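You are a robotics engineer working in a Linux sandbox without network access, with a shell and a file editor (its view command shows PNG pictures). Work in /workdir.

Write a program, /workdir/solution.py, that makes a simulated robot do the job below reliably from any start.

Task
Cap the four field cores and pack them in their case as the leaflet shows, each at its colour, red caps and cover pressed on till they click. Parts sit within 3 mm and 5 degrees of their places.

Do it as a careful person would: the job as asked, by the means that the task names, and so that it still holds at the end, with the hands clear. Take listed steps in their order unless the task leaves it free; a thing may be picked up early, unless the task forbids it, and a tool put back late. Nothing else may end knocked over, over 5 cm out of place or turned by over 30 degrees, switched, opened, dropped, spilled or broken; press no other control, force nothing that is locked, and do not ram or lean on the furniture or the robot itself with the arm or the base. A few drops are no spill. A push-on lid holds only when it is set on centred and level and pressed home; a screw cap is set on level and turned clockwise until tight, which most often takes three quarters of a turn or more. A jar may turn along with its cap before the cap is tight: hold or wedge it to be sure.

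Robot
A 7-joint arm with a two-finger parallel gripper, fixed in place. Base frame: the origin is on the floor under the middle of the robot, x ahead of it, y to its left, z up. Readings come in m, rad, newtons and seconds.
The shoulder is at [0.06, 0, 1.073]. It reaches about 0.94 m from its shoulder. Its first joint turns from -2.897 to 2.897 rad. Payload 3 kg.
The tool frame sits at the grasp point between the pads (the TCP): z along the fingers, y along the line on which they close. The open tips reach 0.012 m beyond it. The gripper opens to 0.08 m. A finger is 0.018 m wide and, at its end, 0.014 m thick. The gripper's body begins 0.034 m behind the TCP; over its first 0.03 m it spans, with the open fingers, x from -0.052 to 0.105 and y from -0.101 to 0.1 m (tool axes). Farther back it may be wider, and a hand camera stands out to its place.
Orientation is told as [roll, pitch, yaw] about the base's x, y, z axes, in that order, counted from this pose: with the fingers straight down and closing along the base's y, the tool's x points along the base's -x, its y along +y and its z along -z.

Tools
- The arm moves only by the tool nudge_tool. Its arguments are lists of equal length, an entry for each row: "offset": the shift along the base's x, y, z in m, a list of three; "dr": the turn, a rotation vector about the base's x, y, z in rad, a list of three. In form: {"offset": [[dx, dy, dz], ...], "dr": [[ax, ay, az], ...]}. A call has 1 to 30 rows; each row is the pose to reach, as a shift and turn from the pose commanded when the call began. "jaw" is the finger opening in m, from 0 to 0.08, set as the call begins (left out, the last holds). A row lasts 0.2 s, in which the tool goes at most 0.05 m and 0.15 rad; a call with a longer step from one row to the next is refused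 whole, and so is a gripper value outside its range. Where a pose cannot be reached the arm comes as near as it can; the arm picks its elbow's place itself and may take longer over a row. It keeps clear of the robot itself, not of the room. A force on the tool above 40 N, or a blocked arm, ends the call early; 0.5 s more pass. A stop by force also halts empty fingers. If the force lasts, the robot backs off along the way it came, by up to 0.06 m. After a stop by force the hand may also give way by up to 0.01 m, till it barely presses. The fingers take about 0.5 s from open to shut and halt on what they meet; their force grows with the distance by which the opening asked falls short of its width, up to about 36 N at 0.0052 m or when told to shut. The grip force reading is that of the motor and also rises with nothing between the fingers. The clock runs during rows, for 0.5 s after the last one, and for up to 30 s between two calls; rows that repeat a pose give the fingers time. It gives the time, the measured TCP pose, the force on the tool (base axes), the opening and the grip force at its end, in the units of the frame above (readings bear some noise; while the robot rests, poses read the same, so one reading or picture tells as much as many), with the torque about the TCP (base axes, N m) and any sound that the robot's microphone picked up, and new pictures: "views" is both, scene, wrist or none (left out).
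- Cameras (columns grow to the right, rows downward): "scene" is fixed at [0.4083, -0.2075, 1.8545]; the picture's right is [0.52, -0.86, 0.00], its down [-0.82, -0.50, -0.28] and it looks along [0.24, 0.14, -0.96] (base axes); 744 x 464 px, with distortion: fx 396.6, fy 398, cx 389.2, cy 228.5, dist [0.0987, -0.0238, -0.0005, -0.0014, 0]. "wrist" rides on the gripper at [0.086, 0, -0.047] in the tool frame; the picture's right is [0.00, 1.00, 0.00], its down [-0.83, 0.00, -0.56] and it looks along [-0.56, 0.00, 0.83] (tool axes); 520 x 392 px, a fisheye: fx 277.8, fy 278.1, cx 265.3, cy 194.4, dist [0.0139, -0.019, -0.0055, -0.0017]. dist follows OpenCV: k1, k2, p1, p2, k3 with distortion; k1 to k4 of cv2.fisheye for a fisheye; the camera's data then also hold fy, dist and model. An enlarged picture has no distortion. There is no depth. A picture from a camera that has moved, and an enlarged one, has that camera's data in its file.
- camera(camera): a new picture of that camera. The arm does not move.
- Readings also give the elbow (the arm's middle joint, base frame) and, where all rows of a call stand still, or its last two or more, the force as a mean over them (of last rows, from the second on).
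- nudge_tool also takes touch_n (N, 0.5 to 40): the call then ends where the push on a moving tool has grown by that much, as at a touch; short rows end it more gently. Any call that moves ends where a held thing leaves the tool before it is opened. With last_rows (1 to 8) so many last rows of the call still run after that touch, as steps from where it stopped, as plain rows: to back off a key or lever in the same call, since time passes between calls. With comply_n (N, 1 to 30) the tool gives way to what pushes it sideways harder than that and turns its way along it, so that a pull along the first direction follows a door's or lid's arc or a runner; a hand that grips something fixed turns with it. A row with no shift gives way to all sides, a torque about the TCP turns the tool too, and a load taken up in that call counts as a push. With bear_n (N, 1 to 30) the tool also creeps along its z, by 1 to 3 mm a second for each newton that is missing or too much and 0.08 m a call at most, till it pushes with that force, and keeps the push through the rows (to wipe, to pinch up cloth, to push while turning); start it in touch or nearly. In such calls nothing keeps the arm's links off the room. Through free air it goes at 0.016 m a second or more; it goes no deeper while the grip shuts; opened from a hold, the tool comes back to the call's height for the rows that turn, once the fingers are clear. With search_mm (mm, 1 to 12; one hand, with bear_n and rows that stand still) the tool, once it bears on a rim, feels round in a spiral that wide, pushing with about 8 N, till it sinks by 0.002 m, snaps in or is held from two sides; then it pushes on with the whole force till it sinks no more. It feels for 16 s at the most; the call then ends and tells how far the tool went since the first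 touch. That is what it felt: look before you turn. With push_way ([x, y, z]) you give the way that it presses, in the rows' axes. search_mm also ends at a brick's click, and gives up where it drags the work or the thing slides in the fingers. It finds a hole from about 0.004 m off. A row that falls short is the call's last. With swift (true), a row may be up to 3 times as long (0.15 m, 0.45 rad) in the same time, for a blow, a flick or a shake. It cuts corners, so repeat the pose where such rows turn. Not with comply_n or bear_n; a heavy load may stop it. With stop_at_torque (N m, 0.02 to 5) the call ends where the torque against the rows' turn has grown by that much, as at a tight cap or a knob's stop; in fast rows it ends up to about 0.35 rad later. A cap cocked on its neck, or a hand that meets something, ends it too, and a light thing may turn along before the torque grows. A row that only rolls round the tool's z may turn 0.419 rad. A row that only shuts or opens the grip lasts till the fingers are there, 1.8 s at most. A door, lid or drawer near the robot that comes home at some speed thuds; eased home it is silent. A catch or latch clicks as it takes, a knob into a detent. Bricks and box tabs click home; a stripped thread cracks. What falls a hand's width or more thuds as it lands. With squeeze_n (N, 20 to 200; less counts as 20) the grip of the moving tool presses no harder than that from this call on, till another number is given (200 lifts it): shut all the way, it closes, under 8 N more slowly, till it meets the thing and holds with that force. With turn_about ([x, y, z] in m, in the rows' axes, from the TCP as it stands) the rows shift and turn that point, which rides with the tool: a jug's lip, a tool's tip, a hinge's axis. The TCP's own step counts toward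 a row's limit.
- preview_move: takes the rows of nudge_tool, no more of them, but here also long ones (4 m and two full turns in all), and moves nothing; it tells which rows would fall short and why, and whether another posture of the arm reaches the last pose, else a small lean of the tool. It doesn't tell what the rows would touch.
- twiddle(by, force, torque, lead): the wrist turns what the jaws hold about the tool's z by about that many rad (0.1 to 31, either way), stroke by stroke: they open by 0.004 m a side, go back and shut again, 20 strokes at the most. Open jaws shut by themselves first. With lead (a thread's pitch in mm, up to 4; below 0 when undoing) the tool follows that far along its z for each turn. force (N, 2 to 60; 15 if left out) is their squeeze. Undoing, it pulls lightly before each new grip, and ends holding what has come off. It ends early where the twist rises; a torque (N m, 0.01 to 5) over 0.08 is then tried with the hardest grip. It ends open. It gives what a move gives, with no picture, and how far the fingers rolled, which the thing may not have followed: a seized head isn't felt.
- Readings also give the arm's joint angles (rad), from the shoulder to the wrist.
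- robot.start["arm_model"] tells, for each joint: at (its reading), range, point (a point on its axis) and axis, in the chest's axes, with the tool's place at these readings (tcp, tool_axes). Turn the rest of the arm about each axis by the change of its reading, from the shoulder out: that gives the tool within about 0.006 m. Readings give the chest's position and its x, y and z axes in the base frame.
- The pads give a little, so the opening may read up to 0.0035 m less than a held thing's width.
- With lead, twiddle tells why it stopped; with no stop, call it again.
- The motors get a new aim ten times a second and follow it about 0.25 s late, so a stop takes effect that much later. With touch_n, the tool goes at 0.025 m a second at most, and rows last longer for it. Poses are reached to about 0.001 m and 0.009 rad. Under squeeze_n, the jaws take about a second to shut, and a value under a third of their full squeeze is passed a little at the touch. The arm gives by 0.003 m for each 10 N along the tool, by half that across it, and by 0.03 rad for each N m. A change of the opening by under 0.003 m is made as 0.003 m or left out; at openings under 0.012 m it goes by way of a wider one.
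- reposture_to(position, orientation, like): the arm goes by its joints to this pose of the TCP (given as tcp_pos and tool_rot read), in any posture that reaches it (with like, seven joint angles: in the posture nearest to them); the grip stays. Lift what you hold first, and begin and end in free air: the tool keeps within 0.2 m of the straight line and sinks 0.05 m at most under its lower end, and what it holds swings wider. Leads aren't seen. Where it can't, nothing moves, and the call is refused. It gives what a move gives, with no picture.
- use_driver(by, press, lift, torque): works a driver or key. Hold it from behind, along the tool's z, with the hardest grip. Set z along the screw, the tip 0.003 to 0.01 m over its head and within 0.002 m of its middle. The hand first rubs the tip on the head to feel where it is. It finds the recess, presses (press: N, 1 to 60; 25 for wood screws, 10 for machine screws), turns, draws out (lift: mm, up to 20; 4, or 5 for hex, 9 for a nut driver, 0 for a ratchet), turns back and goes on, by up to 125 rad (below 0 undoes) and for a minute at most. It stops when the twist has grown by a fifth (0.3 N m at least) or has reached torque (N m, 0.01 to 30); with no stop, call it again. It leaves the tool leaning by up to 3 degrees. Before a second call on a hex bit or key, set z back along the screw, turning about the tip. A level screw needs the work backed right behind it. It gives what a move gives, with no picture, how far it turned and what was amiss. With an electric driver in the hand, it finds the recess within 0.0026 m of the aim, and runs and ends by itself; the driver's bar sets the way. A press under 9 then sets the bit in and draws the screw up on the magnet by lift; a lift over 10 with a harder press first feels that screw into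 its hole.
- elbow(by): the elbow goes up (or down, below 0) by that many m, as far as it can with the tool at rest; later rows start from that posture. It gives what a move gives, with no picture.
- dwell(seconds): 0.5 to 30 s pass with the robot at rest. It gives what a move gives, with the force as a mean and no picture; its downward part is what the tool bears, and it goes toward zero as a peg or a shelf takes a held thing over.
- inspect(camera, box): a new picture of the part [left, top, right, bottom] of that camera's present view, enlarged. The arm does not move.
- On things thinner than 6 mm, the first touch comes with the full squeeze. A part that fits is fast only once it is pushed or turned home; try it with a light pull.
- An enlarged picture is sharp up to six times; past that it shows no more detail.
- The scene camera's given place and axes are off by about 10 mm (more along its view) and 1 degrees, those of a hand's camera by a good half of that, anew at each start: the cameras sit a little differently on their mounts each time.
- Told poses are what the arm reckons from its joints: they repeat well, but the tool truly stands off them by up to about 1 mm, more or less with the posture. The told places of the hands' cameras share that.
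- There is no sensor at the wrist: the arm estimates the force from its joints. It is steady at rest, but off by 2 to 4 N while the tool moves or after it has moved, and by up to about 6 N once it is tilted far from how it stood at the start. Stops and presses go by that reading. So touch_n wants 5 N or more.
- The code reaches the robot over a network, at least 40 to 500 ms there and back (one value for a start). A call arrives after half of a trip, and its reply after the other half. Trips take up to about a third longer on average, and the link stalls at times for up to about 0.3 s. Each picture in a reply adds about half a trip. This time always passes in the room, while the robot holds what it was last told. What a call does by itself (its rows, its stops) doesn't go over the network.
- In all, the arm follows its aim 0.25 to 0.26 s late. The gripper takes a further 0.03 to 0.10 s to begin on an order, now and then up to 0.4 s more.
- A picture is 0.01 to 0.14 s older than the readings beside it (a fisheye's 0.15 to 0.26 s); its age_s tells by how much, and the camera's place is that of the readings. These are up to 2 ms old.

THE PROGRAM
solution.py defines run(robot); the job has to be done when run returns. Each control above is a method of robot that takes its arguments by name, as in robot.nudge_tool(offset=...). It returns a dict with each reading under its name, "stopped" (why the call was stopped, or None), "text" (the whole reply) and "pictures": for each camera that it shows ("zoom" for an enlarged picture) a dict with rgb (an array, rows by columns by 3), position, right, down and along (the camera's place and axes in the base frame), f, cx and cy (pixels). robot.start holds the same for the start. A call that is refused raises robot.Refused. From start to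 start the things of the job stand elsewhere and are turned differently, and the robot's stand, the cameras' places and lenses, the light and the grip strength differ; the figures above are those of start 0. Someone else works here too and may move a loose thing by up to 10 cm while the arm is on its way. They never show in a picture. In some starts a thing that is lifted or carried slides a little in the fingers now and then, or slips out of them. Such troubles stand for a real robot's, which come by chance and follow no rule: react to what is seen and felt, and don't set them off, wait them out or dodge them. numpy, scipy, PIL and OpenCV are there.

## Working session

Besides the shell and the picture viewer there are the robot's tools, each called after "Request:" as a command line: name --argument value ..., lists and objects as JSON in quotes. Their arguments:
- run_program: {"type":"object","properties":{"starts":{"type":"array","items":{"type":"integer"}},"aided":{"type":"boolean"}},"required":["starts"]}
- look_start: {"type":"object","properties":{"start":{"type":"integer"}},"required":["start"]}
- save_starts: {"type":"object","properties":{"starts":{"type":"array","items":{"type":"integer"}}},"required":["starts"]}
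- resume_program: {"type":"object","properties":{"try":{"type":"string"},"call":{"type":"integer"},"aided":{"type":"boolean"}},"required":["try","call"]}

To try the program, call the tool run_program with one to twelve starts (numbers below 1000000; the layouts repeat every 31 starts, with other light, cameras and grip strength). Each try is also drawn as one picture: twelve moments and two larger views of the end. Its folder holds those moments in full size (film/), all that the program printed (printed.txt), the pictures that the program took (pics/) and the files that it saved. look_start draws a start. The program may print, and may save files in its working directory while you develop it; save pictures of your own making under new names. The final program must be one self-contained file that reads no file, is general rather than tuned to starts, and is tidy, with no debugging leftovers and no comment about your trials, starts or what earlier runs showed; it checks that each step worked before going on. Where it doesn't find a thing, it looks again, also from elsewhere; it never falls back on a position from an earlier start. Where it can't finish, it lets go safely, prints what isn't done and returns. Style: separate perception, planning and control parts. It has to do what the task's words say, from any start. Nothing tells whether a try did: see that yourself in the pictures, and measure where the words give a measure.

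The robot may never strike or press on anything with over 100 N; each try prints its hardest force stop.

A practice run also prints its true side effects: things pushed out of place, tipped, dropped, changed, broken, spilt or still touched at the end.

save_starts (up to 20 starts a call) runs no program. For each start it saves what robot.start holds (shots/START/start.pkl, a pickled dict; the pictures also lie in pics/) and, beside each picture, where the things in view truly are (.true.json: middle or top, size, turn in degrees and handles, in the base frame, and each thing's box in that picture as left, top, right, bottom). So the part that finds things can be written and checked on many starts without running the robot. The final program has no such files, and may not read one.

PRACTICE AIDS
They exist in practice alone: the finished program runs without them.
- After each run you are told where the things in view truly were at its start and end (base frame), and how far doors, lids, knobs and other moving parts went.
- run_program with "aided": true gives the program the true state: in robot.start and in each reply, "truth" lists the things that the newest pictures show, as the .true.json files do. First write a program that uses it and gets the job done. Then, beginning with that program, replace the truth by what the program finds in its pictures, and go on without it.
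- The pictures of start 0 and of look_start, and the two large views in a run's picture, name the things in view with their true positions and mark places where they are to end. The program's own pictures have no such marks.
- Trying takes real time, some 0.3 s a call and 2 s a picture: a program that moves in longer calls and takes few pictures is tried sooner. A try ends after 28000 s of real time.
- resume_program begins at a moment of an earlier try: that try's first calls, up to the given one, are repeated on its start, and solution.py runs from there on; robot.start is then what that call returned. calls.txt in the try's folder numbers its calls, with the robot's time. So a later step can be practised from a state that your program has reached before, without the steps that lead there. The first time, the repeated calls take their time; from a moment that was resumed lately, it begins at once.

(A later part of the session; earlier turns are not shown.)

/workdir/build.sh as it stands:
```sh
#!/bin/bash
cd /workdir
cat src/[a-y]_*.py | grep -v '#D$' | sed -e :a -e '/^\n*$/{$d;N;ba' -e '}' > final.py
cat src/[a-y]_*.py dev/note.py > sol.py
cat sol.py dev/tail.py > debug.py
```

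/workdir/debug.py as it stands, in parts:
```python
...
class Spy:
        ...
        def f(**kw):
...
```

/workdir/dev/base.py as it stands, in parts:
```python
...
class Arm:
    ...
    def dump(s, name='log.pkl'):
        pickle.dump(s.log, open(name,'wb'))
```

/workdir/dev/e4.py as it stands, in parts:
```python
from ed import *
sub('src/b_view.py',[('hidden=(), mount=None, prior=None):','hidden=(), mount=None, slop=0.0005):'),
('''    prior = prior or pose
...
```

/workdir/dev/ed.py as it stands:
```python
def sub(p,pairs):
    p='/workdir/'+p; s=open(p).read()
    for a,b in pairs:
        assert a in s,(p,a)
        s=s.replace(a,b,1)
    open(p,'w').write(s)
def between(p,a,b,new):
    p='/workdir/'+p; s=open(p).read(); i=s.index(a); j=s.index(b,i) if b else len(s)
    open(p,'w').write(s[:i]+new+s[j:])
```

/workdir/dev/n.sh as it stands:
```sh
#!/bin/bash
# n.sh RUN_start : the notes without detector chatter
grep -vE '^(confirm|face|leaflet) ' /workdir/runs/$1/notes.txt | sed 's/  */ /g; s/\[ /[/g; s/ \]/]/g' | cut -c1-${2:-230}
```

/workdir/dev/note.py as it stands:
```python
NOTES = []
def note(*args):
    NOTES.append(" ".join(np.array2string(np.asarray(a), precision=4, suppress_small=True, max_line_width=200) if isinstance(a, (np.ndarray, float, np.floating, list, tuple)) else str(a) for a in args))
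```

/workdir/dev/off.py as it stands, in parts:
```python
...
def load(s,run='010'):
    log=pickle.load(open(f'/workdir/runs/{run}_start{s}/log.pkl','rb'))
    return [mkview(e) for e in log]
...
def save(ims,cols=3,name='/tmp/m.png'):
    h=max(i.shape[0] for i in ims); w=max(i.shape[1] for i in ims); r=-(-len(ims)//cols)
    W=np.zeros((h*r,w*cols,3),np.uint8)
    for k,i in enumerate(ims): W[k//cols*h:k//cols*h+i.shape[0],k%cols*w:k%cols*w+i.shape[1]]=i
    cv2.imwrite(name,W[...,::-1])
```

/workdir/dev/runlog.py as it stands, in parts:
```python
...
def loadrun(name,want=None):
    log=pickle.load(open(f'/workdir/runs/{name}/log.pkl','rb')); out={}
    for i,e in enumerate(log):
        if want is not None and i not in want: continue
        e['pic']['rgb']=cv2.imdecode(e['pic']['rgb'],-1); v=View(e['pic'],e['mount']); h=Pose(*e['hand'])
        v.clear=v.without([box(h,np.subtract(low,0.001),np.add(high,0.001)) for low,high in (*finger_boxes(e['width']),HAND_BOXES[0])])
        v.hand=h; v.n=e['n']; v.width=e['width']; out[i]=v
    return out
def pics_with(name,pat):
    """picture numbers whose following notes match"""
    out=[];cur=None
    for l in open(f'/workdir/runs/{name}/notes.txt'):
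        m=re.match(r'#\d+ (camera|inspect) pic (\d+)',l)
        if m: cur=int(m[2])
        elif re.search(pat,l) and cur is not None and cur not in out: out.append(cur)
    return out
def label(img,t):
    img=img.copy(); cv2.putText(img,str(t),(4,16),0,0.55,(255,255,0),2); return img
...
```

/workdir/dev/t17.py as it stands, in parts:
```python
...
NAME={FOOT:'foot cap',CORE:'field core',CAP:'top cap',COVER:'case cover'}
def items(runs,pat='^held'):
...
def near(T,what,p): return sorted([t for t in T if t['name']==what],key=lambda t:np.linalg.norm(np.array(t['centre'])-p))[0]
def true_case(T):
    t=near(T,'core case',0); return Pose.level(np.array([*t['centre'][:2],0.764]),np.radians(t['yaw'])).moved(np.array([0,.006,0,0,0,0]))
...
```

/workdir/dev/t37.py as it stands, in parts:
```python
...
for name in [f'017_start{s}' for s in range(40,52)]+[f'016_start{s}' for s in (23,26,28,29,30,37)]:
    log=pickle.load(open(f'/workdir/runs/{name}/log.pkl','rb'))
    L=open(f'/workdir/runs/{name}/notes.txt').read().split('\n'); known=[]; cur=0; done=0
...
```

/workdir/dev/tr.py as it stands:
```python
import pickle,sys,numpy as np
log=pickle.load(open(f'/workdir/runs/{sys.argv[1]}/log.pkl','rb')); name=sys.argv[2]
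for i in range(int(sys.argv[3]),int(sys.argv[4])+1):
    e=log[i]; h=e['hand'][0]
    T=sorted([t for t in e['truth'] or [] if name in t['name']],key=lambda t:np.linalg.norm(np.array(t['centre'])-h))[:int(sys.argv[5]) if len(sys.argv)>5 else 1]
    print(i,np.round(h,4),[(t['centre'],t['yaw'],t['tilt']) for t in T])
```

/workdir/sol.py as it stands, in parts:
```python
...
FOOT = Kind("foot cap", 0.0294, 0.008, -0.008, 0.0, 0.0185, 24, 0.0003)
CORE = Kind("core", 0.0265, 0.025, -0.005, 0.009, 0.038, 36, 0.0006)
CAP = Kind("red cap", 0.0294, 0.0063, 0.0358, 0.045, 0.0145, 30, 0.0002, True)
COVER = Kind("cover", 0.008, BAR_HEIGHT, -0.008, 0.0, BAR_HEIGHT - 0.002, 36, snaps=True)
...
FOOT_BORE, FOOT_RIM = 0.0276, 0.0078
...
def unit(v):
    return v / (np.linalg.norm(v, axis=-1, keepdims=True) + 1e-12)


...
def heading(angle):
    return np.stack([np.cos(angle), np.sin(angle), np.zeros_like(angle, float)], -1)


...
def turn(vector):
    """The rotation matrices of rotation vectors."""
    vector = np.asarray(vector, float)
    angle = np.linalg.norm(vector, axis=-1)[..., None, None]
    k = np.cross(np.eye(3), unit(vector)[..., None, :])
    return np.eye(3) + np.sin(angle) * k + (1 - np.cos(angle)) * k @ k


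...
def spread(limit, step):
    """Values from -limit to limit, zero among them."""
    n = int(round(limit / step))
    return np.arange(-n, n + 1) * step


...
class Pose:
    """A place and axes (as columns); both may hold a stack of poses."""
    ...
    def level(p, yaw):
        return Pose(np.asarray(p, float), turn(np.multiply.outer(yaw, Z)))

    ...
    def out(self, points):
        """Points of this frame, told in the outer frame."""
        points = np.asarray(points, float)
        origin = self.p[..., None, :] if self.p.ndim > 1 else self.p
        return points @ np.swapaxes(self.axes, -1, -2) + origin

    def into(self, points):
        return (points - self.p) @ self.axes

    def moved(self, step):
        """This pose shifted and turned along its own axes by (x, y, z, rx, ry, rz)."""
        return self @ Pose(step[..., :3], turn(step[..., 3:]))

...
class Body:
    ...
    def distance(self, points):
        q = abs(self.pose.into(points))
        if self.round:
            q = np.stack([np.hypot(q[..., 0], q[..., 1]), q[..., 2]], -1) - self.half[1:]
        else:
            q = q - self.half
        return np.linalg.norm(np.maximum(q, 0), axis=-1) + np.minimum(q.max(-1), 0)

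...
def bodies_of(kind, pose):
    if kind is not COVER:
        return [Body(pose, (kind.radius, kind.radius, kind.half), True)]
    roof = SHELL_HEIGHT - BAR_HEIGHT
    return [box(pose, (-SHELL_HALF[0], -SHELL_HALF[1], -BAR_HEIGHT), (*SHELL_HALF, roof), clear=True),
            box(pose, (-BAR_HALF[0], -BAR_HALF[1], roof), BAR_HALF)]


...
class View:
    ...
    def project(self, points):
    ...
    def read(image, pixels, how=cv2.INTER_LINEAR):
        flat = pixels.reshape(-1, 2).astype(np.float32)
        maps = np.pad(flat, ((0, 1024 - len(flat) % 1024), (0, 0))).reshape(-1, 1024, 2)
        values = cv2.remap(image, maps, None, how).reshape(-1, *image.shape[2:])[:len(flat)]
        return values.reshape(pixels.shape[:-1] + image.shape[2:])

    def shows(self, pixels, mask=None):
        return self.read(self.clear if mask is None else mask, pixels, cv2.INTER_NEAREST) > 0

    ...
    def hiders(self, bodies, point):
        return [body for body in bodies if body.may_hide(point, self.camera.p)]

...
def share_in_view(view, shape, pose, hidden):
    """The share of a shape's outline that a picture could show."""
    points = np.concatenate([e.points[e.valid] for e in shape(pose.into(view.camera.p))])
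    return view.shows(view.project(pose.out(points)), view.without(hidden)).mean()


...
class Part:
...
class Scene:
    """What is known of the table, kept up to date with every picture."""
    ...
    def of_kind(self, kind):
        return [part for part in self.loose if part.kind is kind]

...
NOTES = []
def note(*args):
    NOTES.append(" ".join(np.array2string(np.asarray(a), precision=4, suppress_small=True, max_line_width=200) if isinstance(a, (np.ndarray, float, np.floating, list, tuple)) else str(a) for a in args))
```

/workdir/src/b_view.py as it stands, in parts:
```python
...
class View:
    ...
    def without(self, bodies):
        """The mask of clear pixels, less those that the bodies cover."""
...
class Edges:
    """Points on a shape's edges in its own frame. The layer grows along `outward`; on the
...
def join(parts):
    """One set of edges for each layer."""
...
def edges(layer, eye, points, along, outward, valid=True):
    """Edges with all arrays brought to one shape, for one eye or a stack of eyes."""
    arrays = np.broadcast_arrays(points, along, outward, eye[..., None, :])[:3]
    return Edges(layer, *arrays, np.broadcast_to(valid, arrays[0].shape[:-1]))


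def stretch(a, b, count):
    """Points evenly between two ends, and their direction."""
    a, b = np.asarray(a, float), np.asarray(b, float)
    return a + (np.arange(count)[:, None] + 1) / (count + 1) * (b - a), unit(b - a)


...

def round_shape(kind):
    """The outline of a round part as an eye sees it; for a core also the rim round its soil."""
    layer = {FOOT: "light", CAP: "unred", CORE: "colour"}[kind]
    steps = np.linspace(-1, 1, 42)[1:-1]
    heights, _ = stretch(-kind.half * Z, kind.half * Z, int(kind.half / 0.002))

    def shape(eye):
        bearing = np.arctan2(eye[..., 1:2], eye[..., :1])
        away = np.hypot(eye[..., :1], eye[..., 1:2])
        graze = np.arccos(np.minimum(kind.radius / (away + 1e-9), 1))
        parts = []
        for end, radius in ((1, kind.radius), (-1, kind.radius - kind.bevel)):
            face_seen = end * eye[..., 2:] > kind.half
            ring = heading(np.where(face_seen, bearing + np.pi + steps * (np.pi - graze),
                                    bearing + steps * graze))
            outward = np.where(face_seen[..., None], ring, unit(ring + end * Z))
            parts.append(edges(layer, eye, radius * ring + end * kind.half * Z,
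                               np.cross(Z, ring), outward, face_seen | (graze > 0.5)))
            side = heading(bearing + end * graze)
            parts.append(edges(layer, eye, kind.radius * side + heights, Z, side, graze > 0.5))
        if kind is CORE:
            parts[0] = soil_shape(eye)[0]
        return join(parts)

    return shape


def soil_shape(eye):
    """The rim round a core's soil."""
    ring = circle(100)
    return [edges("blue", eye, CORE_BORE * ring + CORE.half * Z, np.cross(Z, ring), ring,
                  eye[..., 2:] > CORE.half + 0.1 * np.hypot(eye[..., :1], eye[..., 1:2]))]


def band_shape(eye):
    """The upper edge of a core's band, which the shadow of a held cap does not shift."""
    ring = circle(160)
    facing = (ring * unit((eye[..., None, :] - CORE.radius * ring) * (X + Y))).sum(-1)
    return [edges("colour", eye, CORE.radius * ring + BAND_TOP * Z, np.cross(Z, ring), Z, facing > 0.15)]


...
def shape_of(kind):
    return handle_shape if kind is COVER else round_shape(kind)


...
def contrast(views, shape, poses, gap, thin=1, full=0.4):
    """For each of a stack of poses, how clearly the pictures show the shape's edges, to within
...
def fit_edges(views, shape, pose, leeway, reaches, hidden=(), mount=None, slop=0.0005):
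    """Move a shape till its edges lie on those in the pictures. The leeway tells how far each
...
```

```bash
cd /workdir/dev; ./n.sh 018_start60 200 | grep -n -B12 -A1 'SETBACK.*slipped' | grep -vE 'label|best'; ./n.sh 018_start57 200 | grep -B7 'SETBACK a core has moved' | head -17;  ./n.sh 018_start57 200 | grep '^loose core'; python3 - <<'E'
from runlog import *
print(pics_with('018_start57','SETBACK a core has moved'))
E
```

```text
53-grasp foot cap [0.3601 0.4615 0.7588 -0. -0. 2.3562] 0.0109 True
54-#25 t72 3 {'jaw': 0.0748} -> [0.3601 0.4617 0.7905] [-0.002 0. 2.358] w 0.075 F [-1. -0. -0.] 
55-#26 inspect pic 11 
56-loose foot cap [-0.0006 0.0002 0.] 1. 88
57-#27 t75 9 {'touch_n': 7} -> [0.3595 0.4619 0.758] [-0.002 0. 2.358] w 0.075 F [-1. 2. -0.] 
58-#28 t77 4 {'jaw': 0.0, 'squeeze_n': 24} -> [0.3595 0.462 0.7583] [-0.002 0. 2.358] w 0.0583 F [-1. 2. -0.] 
59-took [0.0002 0.0002 0.01] 0.0583
61-route 0.02 0.8243 2
62-#29 t79 4 {} -> [0.3599 0.4616 0.8246] [-0.002 0. 2.358] w 0.0583 F [0. 1. -1.] 
63-#30 t83 17 {} -> [0.6284 0.2282 0.8246] [0. -0.002 2.358] w 0.0445 F [-1. 1. 1.] stopped in row 17: the held thing left the tool; the commanded pose is now the measured one
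64-#31 t85 4 {'jaw': 0.08} -> [0.6282 0.2283 0.8244] [0. -0.002 2.358] w 0.08 F [-1. 1. 1.] 
65:SETBACK a foot cap slipped out of the fingers
66-grasp foot cap [0.4401 0.5465 0.7588 -0. 0. 0.2618] 0.0132 False
case [0. 0. 0.] 0. 0. 0
letter 2.1409 0.3733
grasp core [0.7929 0.0484 0.778 0. 0. -0.5409] 0.008 True
#140 t267 3 {'jaw': 0.069} -> [0.7929 0.048 0.8101] [0.003 0. -0.543] w 0.069 F [1. 1. 1.] 
#141 inspect pic 38 
loose core [0.0009 0.0016 0.] 0.1524 164
#142 t269 4 {'jaw': 0.08} -> [0.7932 0.0483 0.8497] [0.002 0.002 -0.543] w 0.08 F [0. -0. 1.] 
SETBACK a core has moved
--
case [0. 0. 0.] 0. 0. 0
letter 3.848 0.5185
grasp core [0.7929 0.0484 0.778 0. 0. -0.8899] 0.008 True
#149 t282 3 {'jaw': 0.069} -> [0.7926 0.0477 0.8101] [-0.002 -0.002 -0.886] w 0.069 F [0. 1. -0.] 
#150 inspect pic 41 
loose core [0.0019 -0.0022 -0.] 0.1079 139
#151 t284 4 {'jaw': 0.08} -> [0.7925 0.0484 0.8505] [-0.002 -0.002 -0.886] w 0.08 F [0. -0. 1.] 
SETBACK a core has moved
loose core [0.0001 -0.0002 -0.] 0.9817 164
loose core [0.0009 0.0016 0.] 0.1524 164
loose core [0.0019 -0.0022 -0.] 0.1079 139
loose core [0.0012 -0.0023 0.] 0.1295 139
loose core [-0.0005 -0.0002 -0.] 0.0942 138
loose core [0.0016 -0.0002 0.] 0.1241 137
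loose core [-0.0006 -0.0011 -0.] 0.1071 140
loose core [0.0009 -0.0019 0.] 0.0935 139
loose core [0.0014 0.002 0.] 0.1029 136
loose core [0.0004 -0. -0.] 0.1022 137
loose core [0.0008 0.0007 0.] 0.1022 137
loose core [0.0007 -0.0002 -0.] 0.9817 164
loose core [-0.0008 -0.0005 -0.] 0.9451 164
loose core [0.0001 0.0005 0.] 0.9329 164
[38, 41, 44, 47, 50, 53, 56, 59, 62, 65]
```

```bash
cd /workdir/dev; python3 runlog.py 4 400 018_start57 36,37,38,40,66,67,68,69; python3 tr.py 018_start57 'field core' 36 41 2;  python3 tr.py 018_start57 'field core' 65 69 2; ./n.sh 018_start57 200 | grep -E '^label' | head -20
```

```text
36 [0.8379 0.0498 0.8783] [([0.794, 0.048, 0.765], 147.0, 0), ([0.695, 0.127, 0.765], -30.0, 0)]
37 [0.7922 0.048  0.8545] [([0.794, 0.048, 0.765], 147.0, 0), ([0.695, 0.127, 0.765], -30.0, 0)]
38 [0.7929 0.048  0.8101] [([0.79, 0.104, 0.765], 148.0, 0), ([0.695, 0.127, 0.765], -30.0, 0)]
39 [0.8265 0.0853 0.8783] [([0.79, 0.104, 0.765], 148.0, 0), ([0.695, 0.127, 0.765], -30.0, 0)]
40 [0.7929 0.0483 0.8548] [([0.79, 0.104, 0.765], 148.0, 0), ([0.695, 0.127, 0.765], -30.0, 0)]
41 [0.7926 0.0477 0.8101] [([0.79, 0.104, 0.765], 148.0, 0), ([0.695, 0.127, 0.765], -30.0, 0)]
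65 [0.7929 0.0481 0.8104] [([0.79, 0.104, 0.765], 148.0, 0), ([0.695, 0.127, 0.765], -30.0, 0)]
66 [0.8265 0.0852 0.8775] [([0.79, 0.104, 0.765], 148.0, 0), ([0.695, 0.127, 0.765], -30.0, 0)]
67 [0.7928 0.0477 0.8541] [([0.79, 0.104, 0.765], 148.0, 0), ([0.695, 0.127, 0.765], -30.0, 0)]
68 [0.8459 0.1301 0.8775] [([0.79, 0.104, 0.765], 148.0, 0), ([0.695, 0.127, 0.765], -30.0, 0)]
69 [0.8459 0.1301 0.8775] [([0.79, 0.104, 0.765], 148.0, 0), ([0.695, 0.127, 0.765], -30.0, 0)]
label [0.324 0.4485 0.765] None 5.236 inf
label [0.324 0.4485 0.765] None 5.236 inf
label [0.3238 0.4482 0.765] 3 -1.0228 0.0012
label [0.7929 0.0482 0.765] 2 0.0349 inf
label [0.7922 0.0482 0.765] 2 1.0299 0.0018
label [0.7929 0.0484 0.765] 2 1.0299 0.0018
label [0.7929 0.0484 0.765] 2 1.0299 0.0018
label [0.7929 0.0484 0.765] 2 1.0299 0.0018
label [0.7929 0.0484 0.765] 2 1.0299 0.0018
label [0.7929 0.0484 0.765] 2 1.0299 0.0018
label [0.7929 0.0484 0.765] 2 1.0299 0.0018
label [0.7929 0.0484 0.765] 2 1.0299 0.0018
label [0.7929 0.0484 0.765] 2 1.0299 0.0018
label [0.7929 0.0484 0.765] 2 1.0299 0.0018
label [0.7929 0.0484 0.765] 2 1.0299 0.0018
label [0.7929 0.0484 0.765] 2 1.0299 0.0018
label [0.7929 0.0484 0.765] 2 1.0299 0.0018
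label [0.7929 0.0484 0.765] 2 1.0299 0.0018
label [0.7929 0.0484 0.765] 2 1.0299 0.0018
label [0.7929 0.0484 0.765] 2 1.0299 0.0018
```

View /tmp/m.png

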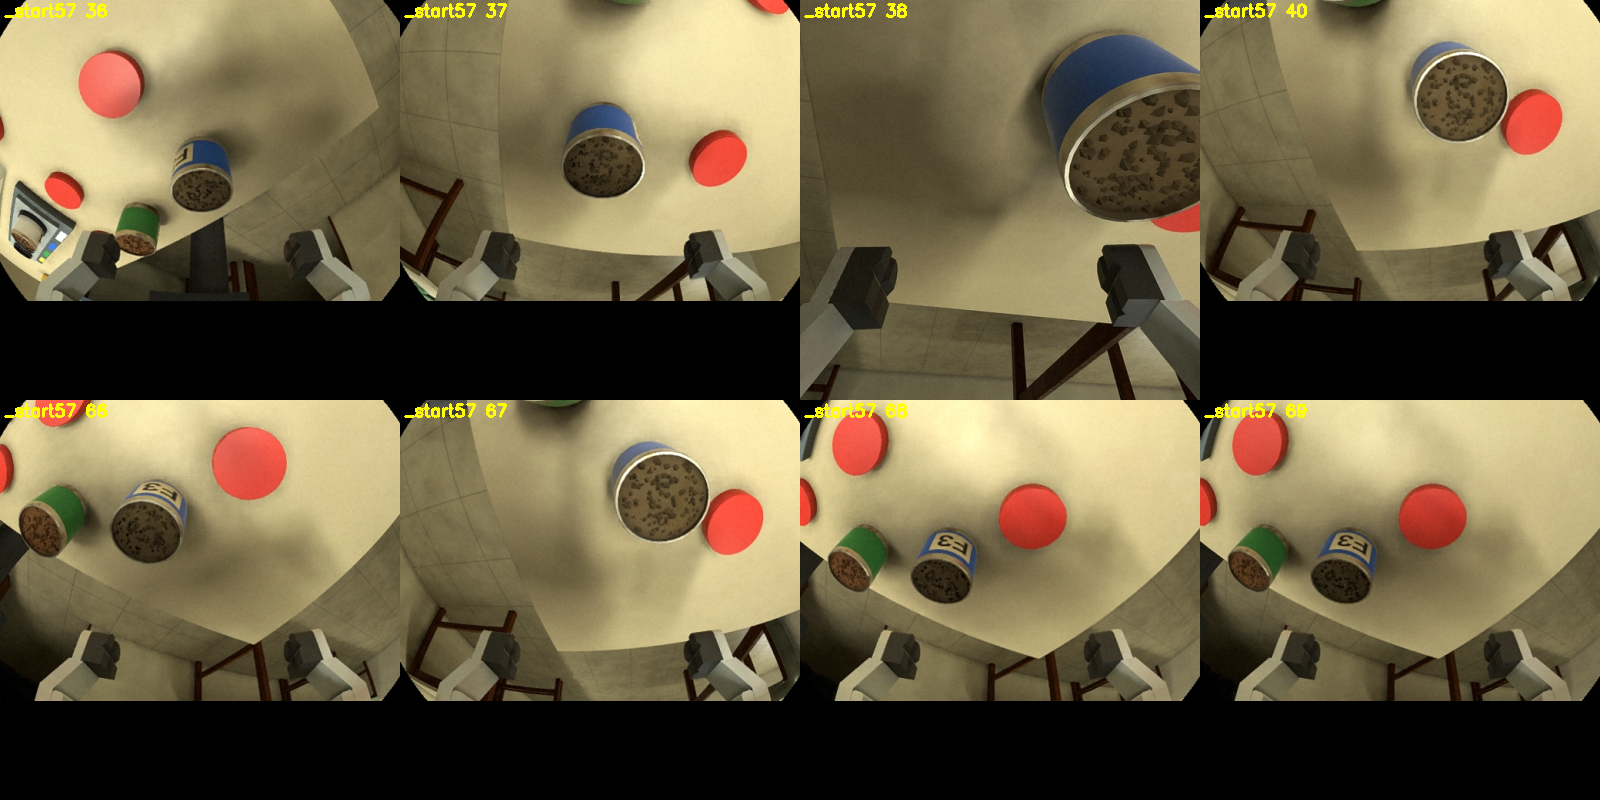

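```bash
cd /workdir/dev; cat > t38.py <<'E'
from t17 import *
def drops(name):
    L=open(f'/workdir/runs/{name}/notes.txt').read().split('\n'); out=[]
    for k,l in enumerate(L):
        if l.startswith('DROP'):
            p=np.array(re.findall(r'-?\d+\.\d*',l)[:3],float); kind=[x for x in NAME if x.name in l][0]
            pics=[int(re.match(r'#\d+ camera pic (\d+)',x)[1]) for x in L[k:] if re.match(r'#\d+ camera',x)][:3]
            out.append((kind,p,pics))
    return out
if __name__=='__main__':
    ims=[]
    for name,j,w in (('52',1,1),('52',3,1),('53',0,1),('54',1,0),('54',1,2),('55',1,0),('55',1,1),('59',1,0),('61',0,1),('61',2,0),('56',2,1),('57',1,0)):
        kind,p,pics=drops('018_start'+name)[j]; v=loadrun('018_start'+name,[pics[w]])[pics[w]]
        ims.append(label(cv2.resize(v.rgb[70:310,105:425],None,fx=1.25,fy=1.25,interpolation=cv2.INTER_CUBIC),f'{name} {j} {w}'))
    save(ims,4)
E
python3 t38.py; python3 -c "
import pickle;l=pickle.load(open('/workdir/runs/018_start61/log.pkl','rb'));print([t for t in l[-1]['truth'] if 'core' in t['name']][:2])"
```

```text
[{'name': 'field core', 'centre': [0.333, 0.64, 0.765], 'size': [0.053, 0.053, 0.05], 'yaw': -159.0, 'tilt': 180, 'foot_top_z': [0.74, 0.79]}, {'name': 'field core', 'centre': [0.187, -0.085, 0.072], 'size': [0.053, 0.053, 0.05], 'yaw': -55.0, 'tilt': 90, 'foot_top_z': [0.036, 0.108]}]
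```

View /tmp/m.png

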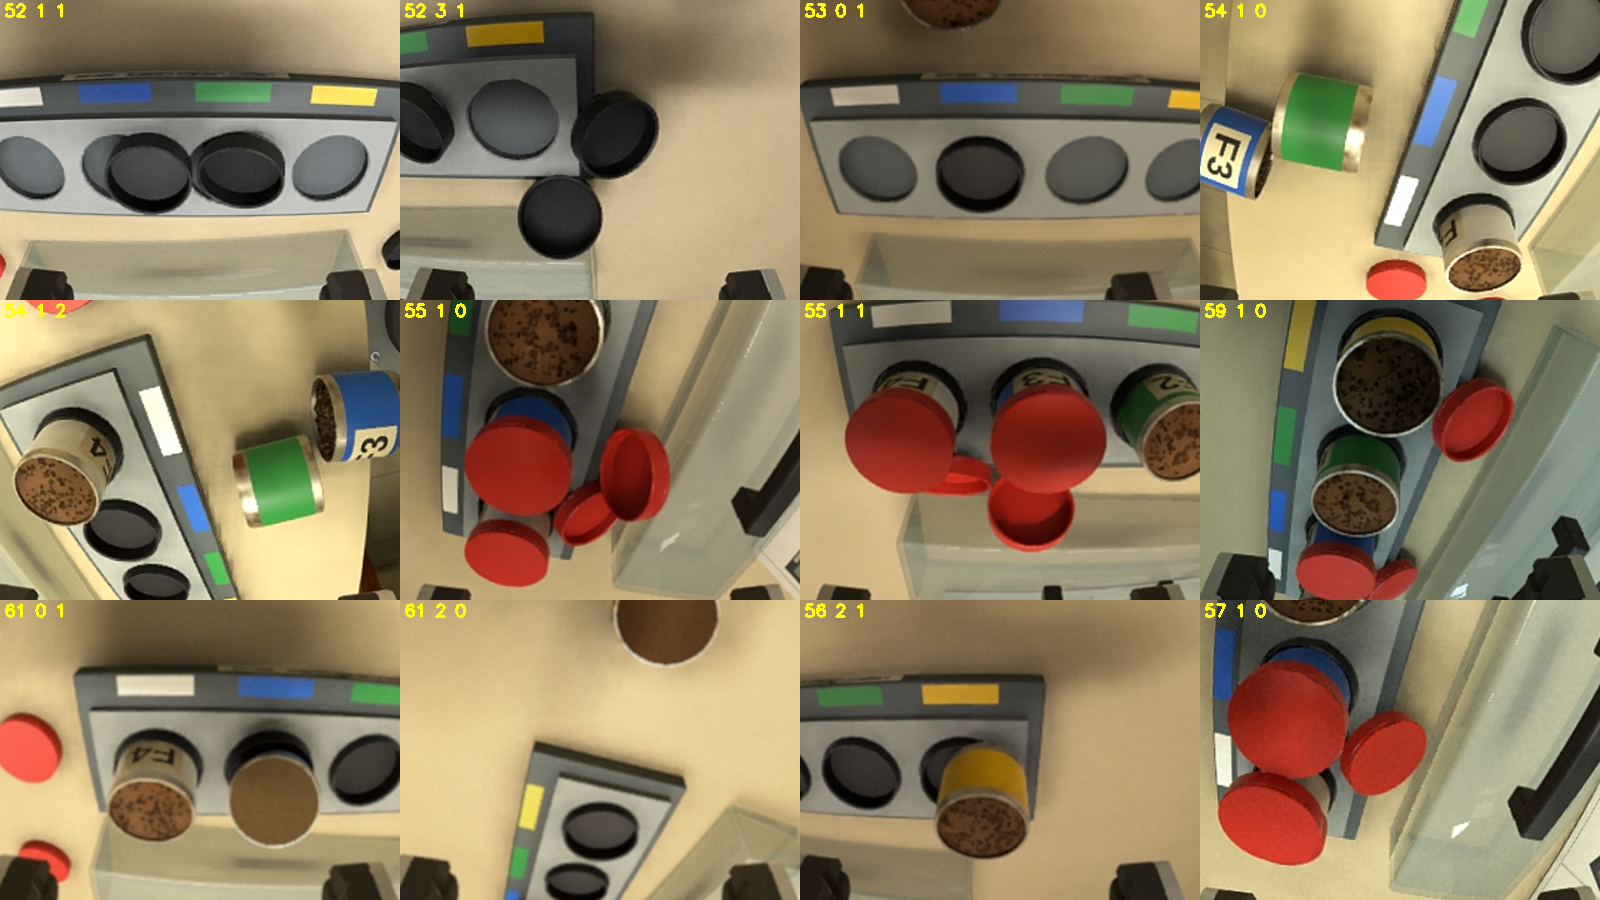

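```bash
cd /workdir; cat > src/e_fallen.py <<'E'
# ======================================================================================
# Perception: a part that has fallen and may lie in any way
# ======================================================================================

def tube_shape(eye):
    """A core's edges, alike for either end: its outline, its band and the rims round its soil."""
    def upper_half(eye):
        return [*soil_shape(eye), *band_shape(eye)]

    over = np.array([1, -1, -1])
    lower = [Edges(e.layer, e.points * over, e.along * over, e.outward * over, e.valid)
             for e in upper_half(eye * over)]
    return join([*outline(CORE, eye), *upper_half(eye), *lower])


def scatter(kind, start, distance, table, dice, count=60000):
    """Poses in which a part may have come to rest, about a distance from where it fell."""
    if kind is COVER:
        turns = dice.normal(size=(count, 3)) * (0.5, 0.1, 0.15)
    else:
        tilts = np.clip(dice.uniform(-0.3, np.pi / 2 + 0.8 * (kind is CORE), count), 0, np.pi / 2)
        turns = tilts[:, None] * heading(dice.uniform(0, 2 * np.pi, count))
    poses = Pose.level(np.zeros(3), start.yaw) @ Pose(np.zeros((count, 3)), turn(turns))
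    skin = np.concatenate([body.skin(1) for body in bodies_of(kind, Pose(np.zeros(3)))])
    heights = table - (poses.axes[:, 2] @ skin.T).min(1) + np.maximum(dice.uniform(-0.05, 0.075, count), 0)
    places = start.p[:2] + distance * dice.normal(size=(count, 2))
    return Pose(np.column_stack([places, heights]), poses.axes)


def find_fallen(views, kind, start, distance, scene):
    """The pose of a part that fell from a pose, or None. Of many random poses the best are
    shaken, ever less, toward where the pictures show the part's edges."""
    dice = np.random.default_rng(len(scene.ground))
    shape = tube_shape if kind is CORE else shape_of(kind)
    poses, bodies = scatter(kind, start, distance, scene.table, dice), scene.bodies()

    def scores(poses, gap):
        free = np.min([body.distance(poses.p) for body in bodies], 0) > -0.002
        return contrast(views, shape, poses, gap, thin=3, full=0.7) * free

    poses = poses[np.argsort(-scores(poses, 0.005))[:100]]
    for gap in np.geomspace(0.005, 0.0015, 8):
        steps = dice.normal(size=(len(poses.p), 30, 6)) * gap * (0.7, 0.7, 0.7, 30, 30, 10)
        steps[:, 0] = 0
        shaken = poses[np.repeat(np.arange(len(steps)), 30)].moved(steps.reshape(-1, 6))
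        score = scores(shaken, gap).reshape(-1, 30)
        best = np.argsort(-score.max(1))[:int(0.7 * len(score))]
        poses = shaken[30 * best + score.argmax(1)[best]]
    fits = [fit_edges(views, shape, pose, (0.01, 0.01, 0.01, 0.2, 0.2, 0.2 * (kind is COVER)),
                      (0.003, 0.002, 0.0015, 0.0015)) for pose in (poses[0], poses[1], poses[2])]
    fit = max(fits, key=lambda fit: fit.support)
    note("fallen", kind.name, fit.pose.p, fit.pose.axes[:, 2], fit.support, fit.count, score.max()) #D
    return fit.pose if fit.support > 0.5 else None


E
cd dev; python3 - <<'E'
from ed import *
between('src/b_view.py','def round_shape(kind):','def soil_shape','''def outline(kind, eye):
    """The outline of a round part as an eye sees it: its upper end first."""
    layer = {FOOT: "light", CAP: "unred", CORE: "colour"}[kind]
    steps = np.linspace(-1, 1, 42)[1:-1]
    heights, _ = stretch(-kind.half * Z, kind.half * Z, int(kind.half / 0.002))
    bearing = np.arctan2(eye[..., 1:2], eye[..., :1])
    graze = np.arccos(np.minimum(kind.radius / (np.hypot(eye[..., :1], eye[..., 1:2]) + 1e-9), 1))
    parts = []
    for end, radius in ((1, kind.radius), (-1, kind.radius - kind.bevel)):
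        face_seen = end * eye[..., 2:] > kind.half
        ring = heading(np.where(face_seen, bearing + np.pi + steps * (np.pi - graze),
                                bearing + steps * graze))
        outward = np.where(face_seen[..., None], ring, unit(ring + end * Z))
        parts.append(edges(layer, eye, radius * ring + end * kind.half * Z,
                           np.cross(Z, ring), outward, face_seen | (graze > 0.5)))
        side = heading(bearing + end * graze)
        parts.append(edges(layer, eye, kind.radius * side + heights, Z, side, graze > 0.5))
    return parts


def core_shape(eye):
    """An upright core: its outline, with the rim round its soil for the upper end."""
    return join([*soil_shape(eye), *outline(CORE, eye)[1:]])


''')
sub('src/b_view.py',[('''    return handle_shape if kind is COVER else round_shape(kind)
''','''    return {COVER: handle_shape, CORE: core_shape}.get(kind, lambda eye: join(outline(kind, eye)))
''')])
E
cd ..; ./build.sh; cd dev; cat > t39.py <<'E'
from t38 import *
def cases(names):
  for name in names:
    log=pickle.load(open(f'/workdir/runs/{name}/log.pkl','rb')); prev=[]
    for j,(kind,p,pics) in enumerate(drops(name)):
        V=list(loadrun(name,pics).values()); T=[]
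        for i in pics:
            T+=[t for t in log[i]['truth'] if not any(t['name']==u['name'] and np.linalg.norm(np.subtract(t['centre'],u['centre']))<0.008 for u in T)]
        before=[t for e in log[:pics[0]] for t in e['truth'] if t['name']==NAME[kind]]
        new=[t for t in T if t['name']==NAME[kind] and min(np.linalg.norm(np.subtract(t['centre'],u['centre'])) for u in before)>0.012]
        if not new: continue
        me=near(new,NAME[kind],p); sc=Scene(true_case(T),0,0)
        for t in T:
            for k in NAME:
                if t['name']==NAME[k] and t is not me:
                    c=np.array(t['centre'])+(k is COVER)*0.04*Z
                    sc.loose.append(Part(k,Pose.level(c,np.radians(t['yaw']))))
        for v in V: v.clear=v.without([b for q in sc.of_kind(kind) for b in q.bodies()])
        yield name,j,kind,p,V,me,sc
if __name__=='__main__':
  for name,j,kind,p,V,me,sc in cases([f'018_start{s}' for s in sys.argv[1:]]):
    t0=time.time(); sol.NOTES.clear(); f=find_fallen(V,kind,Pose(p),0.05,sc)
    print(name[-2:],j,kind.name,'dist %.0f'%(1000*np.linalg.norm((np.array(me['centre'])-p)[:2])),'tilt',me['tilt'],f and (np.round(1000*(f.p-me['centre']),1),round(np.degrees(f.tilt))),sol.NOTES[-1].split(']')[-1],'%.0fs'%(time.time()-t0))
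E
(python3 t39.py 52 53 55 57 > /tmp/a.txt &  python3 t39.py 54 56 59 61 > /tmp/b.txt; wait); cat /tmp/a.txt /tmp/b.txt
```

```text
52 0 foot cap dist 5 tilt 0 (array([ 0.7,  0.7, -0.6]), 0)  0.7917 264 0.8316 7s
52 1 foot cap dist 33 tilt 0 (array([ 0.4,  0.3, -0.2]), 2)  0.8054 221 0.7947 9s
52 2 foot cap dist 5 tilt 52 (array([ 0.3,  1.1, -1.1]), 52)  0.8561 264 0.789 8s
52 3 foot cap dist 25 tilt 27 (array([ 0.3,  0.6, -1.3]), 27)  0.8077 208 0.8004 7s
53 0 foot cap dist 11 tilt 0 (array([-0.4,  1.1,  0.1]), 2)  0.6288 264 0.8501 8s
53 1 foot cap dist 249 tilt 0 (array([ 103.1, -111.5,   14.5]), 17)  0.5947 264 0.488 7s
53 2 foot cap dist 4 tilt 0 (array([0.5, 1.1, 0.5]), 4)  0.6515 264 0.8445 8s
55 0 red cap dist 34 tilt 117 (array([ 0.4, -1. ,  1.4]), 63)  0.7672 232 0.6718 8s
55 1 red cap dist 38 tilt 144 (array([-0.8,  0.5, -0.1]), 37)  0.7787 122 0.6303 8s
57 0 red cap dist 2 tilt 0 (array([-1.6, -0.2, -0.7]), 2)  0.8902 82 0.6895 7s
57 1 red cap dist 14 tilt 36 (array([-1.6, -0.2, -0.1]), 36)  0.9539 152 0.6491 7s
54 0 core dist 141 tilt 90 (array([ 2. , -0.2,  0.9]), 90)  0.5646 774 0.5665 44s
54 1 core dist 55 tilt 90 (array([-0.7, -1.2,  1.6]), 89)  0.692 724 0.5703 52s
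54 2 core dist 79 tilt 90 (array([ 0.5, -0.9,  1.4]), 91)  0.6759 1006 0.5544 48s
56 0 core dist 1583 tilt 90 None  0.3146 623 0.3797 47s
56 1 core dist 73 tilt 90 (array([ 0.3, -0.1,  0.3]), 88)  0.6418 910 0.463 42s
56 2 core dist 6 tilt 0 (array([ 1. , -0.4,  0.3]), 0)  0.7012 984 0.573 40s
59 0 red cap dist 19 tilt 36 (array([ 0.2, -0.9, -1.1]), 35)  0.8883 188 0.6007 7s
59 1 red cap dist 59 tilt 152 (array([ 1. , -1.4, -1.2]), 29)  0.7752 258 0.5981 6s
61 0 core dist 50 tilt 146 None  0.4549 853 0.4542 41s
61 1 core dist 613 tilt 90 None  0.2689 621 0.4139 54s
61 2 core dist 108 tilt 180 (array([ 1.2, -0.6,  0.1]), 2)  0.6038 944 0.4285 38s
```

```bash
cd /workdir/dev; cat > t40.py <<'E'
from t39 import *
def rough(view,kind,pose):
    """relief of the upper face"""
    x,y=np.meshgrid(*[spread(0.03,0.001)]*2)
    px=view.project(pose.out(np.dstack([x,y,np.full(x.shape,kind.half)])))
    inside=np.float32((np.hypot(x,y)<kind.radius-0.005)&view.shows(px))
    light=np.log(view.read(view.smooth,px).max(2)+15)
    fine,coarse=(cv2.GaussianBlur(light*inside,(0,0),s)/(cv2.GaussianBlur(inside,(0,0),s)+1e-6) for s in (1,4))
    return np.sqrt(np.mean((fine-coarse)[inside>0]**2)) if inside.sum()>700 else np.nan
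if __name__=='__main__':
  R={}
  for name in [f'017_start{s}' for s in range(40,52)]+[f'016_start{s}' for s in (23,26,28,29,30,37)]+[f'018_start{s}' for s in range(52,62)]:
    log=pickle.load(open(f'/workdir/runs/{name}/log.pkl','rb'))
    for i,v in loadrun(name,range(9,min(70,len(log)),2)).items():
        if v.model is None or v.width<0.07: continue
        T=log[i]['truth']; B=[]
        for t in T:
            for k in NAME:
                if t['name']==NAME[k]: B.append((k,t,bodies_of(k,Pose.level(np.array(t['centre'])+(k is COVER)*0.04*Z,np.radians(t['yaw'])))))
        for k,t,_ in B:
            c=np.array(t['centre'])
            if k is COVER or t['tilt'] not in (0,180) or c[2]>0.742+k.half or not 0.13<np.linalg.norm(v.camera.p-c)<0.33 or unit(v.camera.p-c)[2]<0.5: continue
            if share_in_view(v,shape_of(k),Pose(c),v.hiders([b for _,u,bb in B if u is not t for b in bb],c))<0.95: continue
            R.setdefault((k.name,t['tilt']),[]).append((rough(v,k,Pose(c)),unit(v.camera.p-c)[2]))
  for k,x in R.items():
    x=np.array(x)
    for lo,hi in ((0.5,0.9),(0.9,1)):
        m=(x[:,1]>lo)&(x[:,1]<hi)
        if m.any(): print(k,(lo,hi),m.sum(),np.round(np.nanpercentile(x[m,0],[0,5,50,95,100]),4))
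  for name,j,kind,p,V,me,sc in cases([f'018_start{s}' for s in (52,55,57,59)]):
    f=find_fallen(V,kind,Pose(p),0.05,sc)
    print(name,kind.name,me['tilt'],[(round(rough(v,kind,f),4),round(unit(f.into(v.camera.p))[2],2)) for v in V])
E
python3 t40.py | sed 's/np.float[0-9]*//g'
```

```text
('core', 0) (0.5, 0.9) 156 [0.0538 0.0618 0.0811 0.0991 0.1208]
('core', 0) (0.9, 1) 9 [0.063  0.0653 0.0757 0.084  0.0888]
('red cap', 0) (0.5, 0.9) 165 [0.0004 0.0015 0.0039 0.0191 0.0395]
('red cap', 0) (0.9, 1) 20 [0.0009 0.0021 0.0056 0.0105 0.0124]
('foot cap', 0) (0.5, 0.9) 25 [0.0443 0.0506 0.0786 0.1266 0.2099]
('core', 180) (0.5, 0.9) 1 [0.0057 0.0057 0.0057 0.0057 0.0057]
('core', 180) (0.9, 1) 1 [0.0131 0.0131 0.0131 0.0131 0.0131]
018_start52 foot cap 0 [((0.1138), (0.78)), ((0.1474), (0.78)), ((0.1662), (0.8))]
018_start52 foot cap 0 [((0.0993), (0.73)), ((0.1425), (0.76)), ((0.1538), (0.84))]
018_start52 foot cap 52 [((0.0397), (0.54)), ((0.0498), (0.97)), ((0.0449), (0.65))]
018_start52 foot cap 27 [((0.0541), (0.99)), ((0.0784), (0.73)), ((0.0515), (0.43))]
018_start55 red cap 117 [((0.0384), (0.74)), ((0.0824), (0.94)), ((0.047), (0.48))]
018_start55 red cap 144 [((0.0379), (0.48)), ((0.0175), (0.26)), ((0.0335), (0.58))]
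018_start57 red cap 0 [(nan, (0.67)), (nan, (0.69)), (nan, (0.7))]
018_start57 red cap 36 [((0.0046), (0.6)), (nan, (0.34)), ((0.0045), (0.57))]
018_start59 red cap 36 [((0.0041), (0.55)), ((0.0084), (0.33)), ((0.0048), (0.61))]
018_start59 red cap 152 [((0.0384), (0.59)), ((0.0187), (0.33)), ((0.0269), (0.5))]
```

```bash
cd /workdir/dev; cat > t41.py <<'E'
from t39 import *
import os
def hollow(view,kind,pose):
    depth={FOOT:0.013,CAP:0.01}[kind]
    eye=pose.into(view.camera.p)
    if eye[2]<0.3*np.linalg.norm(eye) or eye[2]>0.985*np.linalg.norm(eye): return np.nan
    ring=heading(np.arctan2(eye[1],eye[0])+np.pi+np.linspace(-0.9,0.9,45))
    pts=FOOT_BORE*ring+(kind.half-depth)*Z
    away=-unit(eye*(X+Y))
    px=view.project(pose.out(pts[:,None]+spread(0.005,0.0005)[:,None]*away))
    light=np.log(view.read(view.smooth,px)[...,0]+15)
    ok=view.shows(px).all(1).reshape(3,15).all(1)
    prof=light.reshape(3,15,-1).mean(1)
    slope=prof[:,4:]-prof[:,:-4]
    return np.ptp(slope,axis=1)[ok].mean() if ok.any() else np.nan
if __name__=='__main__':
  if not os.path.exists('/tmp/faces.pkl'):
   D=[]
   for name in [f'017_start{s}' for s in range(40,52)]+[f'016_start{s}' for s in (23,26,28,29,30,37)]+[f'018_start{s}' for s in range(52,62)]:
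    log=pickle.load(open(f'/workdir/runs/{name}/log.pkl','rb'))
    for i,v in loadrun(name,range(9,min(70,len(log)),3)).items():
        if v.model is None or v.width<0.07: continue
        T=log[i]['truth']; B=[]
        for t in T:
            for k in NAME:
                if t['name']==NAME[k]: B.append((k,t,bodies_of(k,Pose.level(np.array(t['centre'])+(k is COVER)*0.04*Z,np.radians(t['yaw'])))))
        for k,t,_ in B:
            c=np.array(t['centre'])
            if k in (COVER,CORE) or t['tilt'] not in (0,180) or c[2]>0.742+k.half or not 0.13<np.linalg.norm(v.camera.p-c)<0.33 or unit(v.camera.p-c)[2]<0.5: continue
            if share_in_view(v,shape_of(k),Pose(c),v.hiders([b for _,u,bb in B if u is not t for b in bb],c))<0.95: continue
            D.append((k.name,t['tilt'],v,Pose(c)))
   for name,j,kind,p,V,me,sc in cases([f'018_start{s}' for s in (52,55,57,59)]):
    f=find_fallen(V,kind,Pose(p),0.05,sc); D+=[(kind.name,me['tilt'],v,f) for v in V]
   pickle.dump(D,open('/tmp/faces.pkl','wb'))
  R={}
  for k,t,v,f in pickle.load(open('/tmp/faces.pkl','rb')): R.setdefault((k,t),[]).append(hollow(v,FOOT if k==FOOT.name else CAP,f))
  for k,x in R.items(): print(k,len(x),np.round(np.nanpercentile(x,[0,5,50,95,100]) if len(x)>6 else x,3))
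E
python3 t41.py | sed 's/np.float[0-9]*//g'
```

```text
('foot cap', 0) 51 [0.088 0.128 0.368 0.667 0.813]
('red cap', 0) 133 [0.001 0.001 0.004 0.046 0.067]
('foot cap', 52) 3 [0.068 0.529 0.141]
('foot cap', 27) 3 [  nan 0.339 0.114]
('red cap', 117) 3 [0.069   nan 0.014]
('red cap', 144) 3 [0.092   nan 0.061]
('red cap', 36) 6 [0.005   nan 0.004 0.002 0.004 0.006]
('red cap', 152) 3 [0.1   0.046 0.059]
```

```bash
cd /workdir/dev; cat > t42.py <<'E'
from t41 import *
D=[(hollow(v,CAP,f),v,f,t) for k,t,v,f in pickle.load(open('/tmp/faces.pkl','rb')) if k==CAP.name]
D=[d for d in D if d[0]==d[0]]
ims=[]
for h,v,f,t in sorted([d for d in D if d[3]<90],key=lambda d:-d[0])[:14:2]+[d for d in D if d[3]>90]:
    c=v.project(f.p).astype(int); im=np.pad(v.rgb,((50,50),(50,50),(0,0)))[c[1]:c[1]+100,c[0]:c[0]+100]
    ims.append(label(cv2.resize(im,None,fx=2,fy=2,interpolation=cv2.INTER_CUBIC),'%.3f %d'%(h,t)))
save(ims,7)
E
python3 t42.py
```

```text
(no output)
```

View /tmp/m.png

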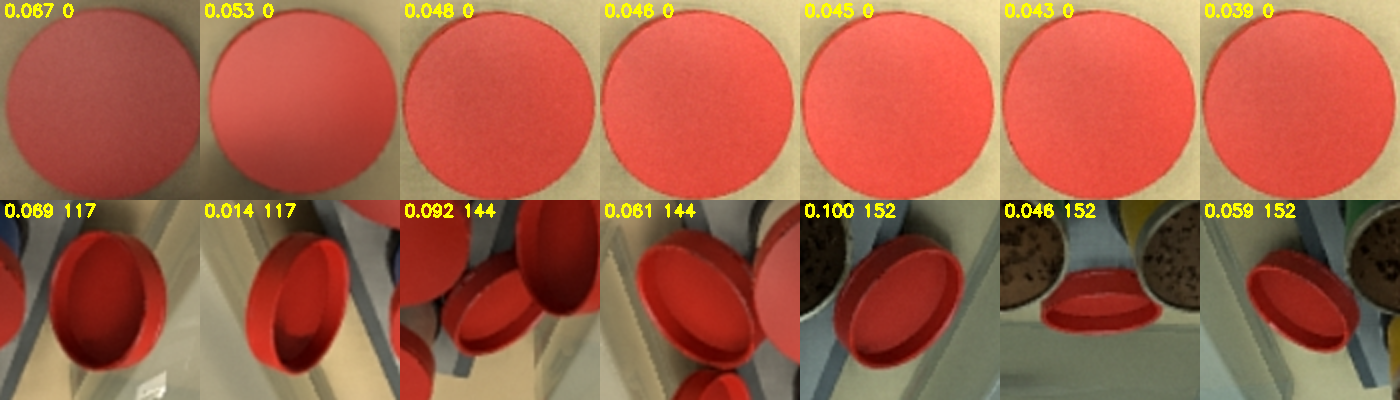

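```bash
cd /workdir/dev; cat > t43.py <<'E'
from t39 import *
def rough(view,kind,pose):
    c=unit(pose.into(view.camera.p))[2]
    if not 0.45<c<0.96: return np.nan
    x,y=np.meshgrid(*[spread(0.03,0.001)]*2)
    px=view.project(pose.out(np.dstack([x,y,np.full(x.shape,kind.half)])))
    inside=np.uint8((np.hypot(x,y)<kind.radius-0.003)&view.shows(px))
    light=np.log(view.read(view.smooth,px)[...,0]+40)
    bend=cv2.Laplacian(cv2.GaussianBlur(light,(0,0),1.3),cv2.CV_32F,ksize=1)
    inside=cv2.erode(inside,np.ones((7,7),np.uint8))>0
    return np.percentile(abs(bend[inside]),92)*100 if inside.sum()>600 else np.nan
R={}
for k,t,v,f in pickle.load(open('/tmp/faces.pkl','rb')): R.setdefault((k,t),[]).append(rough(v,FOOT if k==FOOT.name else CAP,f))
for k,x in R.items(): print(k,len(x),np.round(np.nanpercentile(x,[0,5,50,95,100]) if len(x)>6 else x,2))
# noise of a smooth black face: the floor of foot caps
N=[]
for k,t,v,pose in pickle.load(open('/tmp/faces.pkl','rb')):
    if k==FOOT.name and t==0:
        x,y=np.meshgrid(*[spread(0.015,0.001)]*2)
        light=np.log(v.read(v.smooth,v.project(pose.out(np.dstack([x,y,np.full(x.shape,-0.005)]))))[...,0]+40)
        N.append(np.percentile(abs(cv2.Laplacian(cv2.GaussianBlur(light,(0,0),1.3),cv2.CV_32F,ksize=1))[5:-5,5:-5],92)*100)
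print('floor',np.round(np.percentile(N,[0,5,50,95,100]),2))
for name,j,kind,p,V,me,sc in cases([f'018_start{s}' for s in (56,61)]):
    if me['tilt'] in (0,180): print(me['tilt'],np.round([rough(v,CORE,Pose(np.array(me['centre']))) for v in V],2))
E
python3 t43.py | sed 's/np.float[0-9]*//g'
```

```text
('foot cap', 0) 51 [0.99 1.1  2.21 5.38 6.56]
('red cap', 0) 133 [0.03 0.09 0.19 0.51 0.97]
('foot cap', 52) 3 [1.07  nan 1.24]
('foot cap', 27) 3 [ nan 2.54  nan]
('red cap', 117) 3 [1.12 2.49 1.75]
('red cap', 144) 3 [1.05  nan 1.17]
('red cap', 36) 6 [0.28  nan 0.26 0.18  nan 0.23]
('red cap', 152) 3 [1.29  nan 0.83]
floor [0.24 0.27 0.6  1.11 2.07]
0 [3.44 3.4  3.96]
180 [ nan 0.4  0.35]
```

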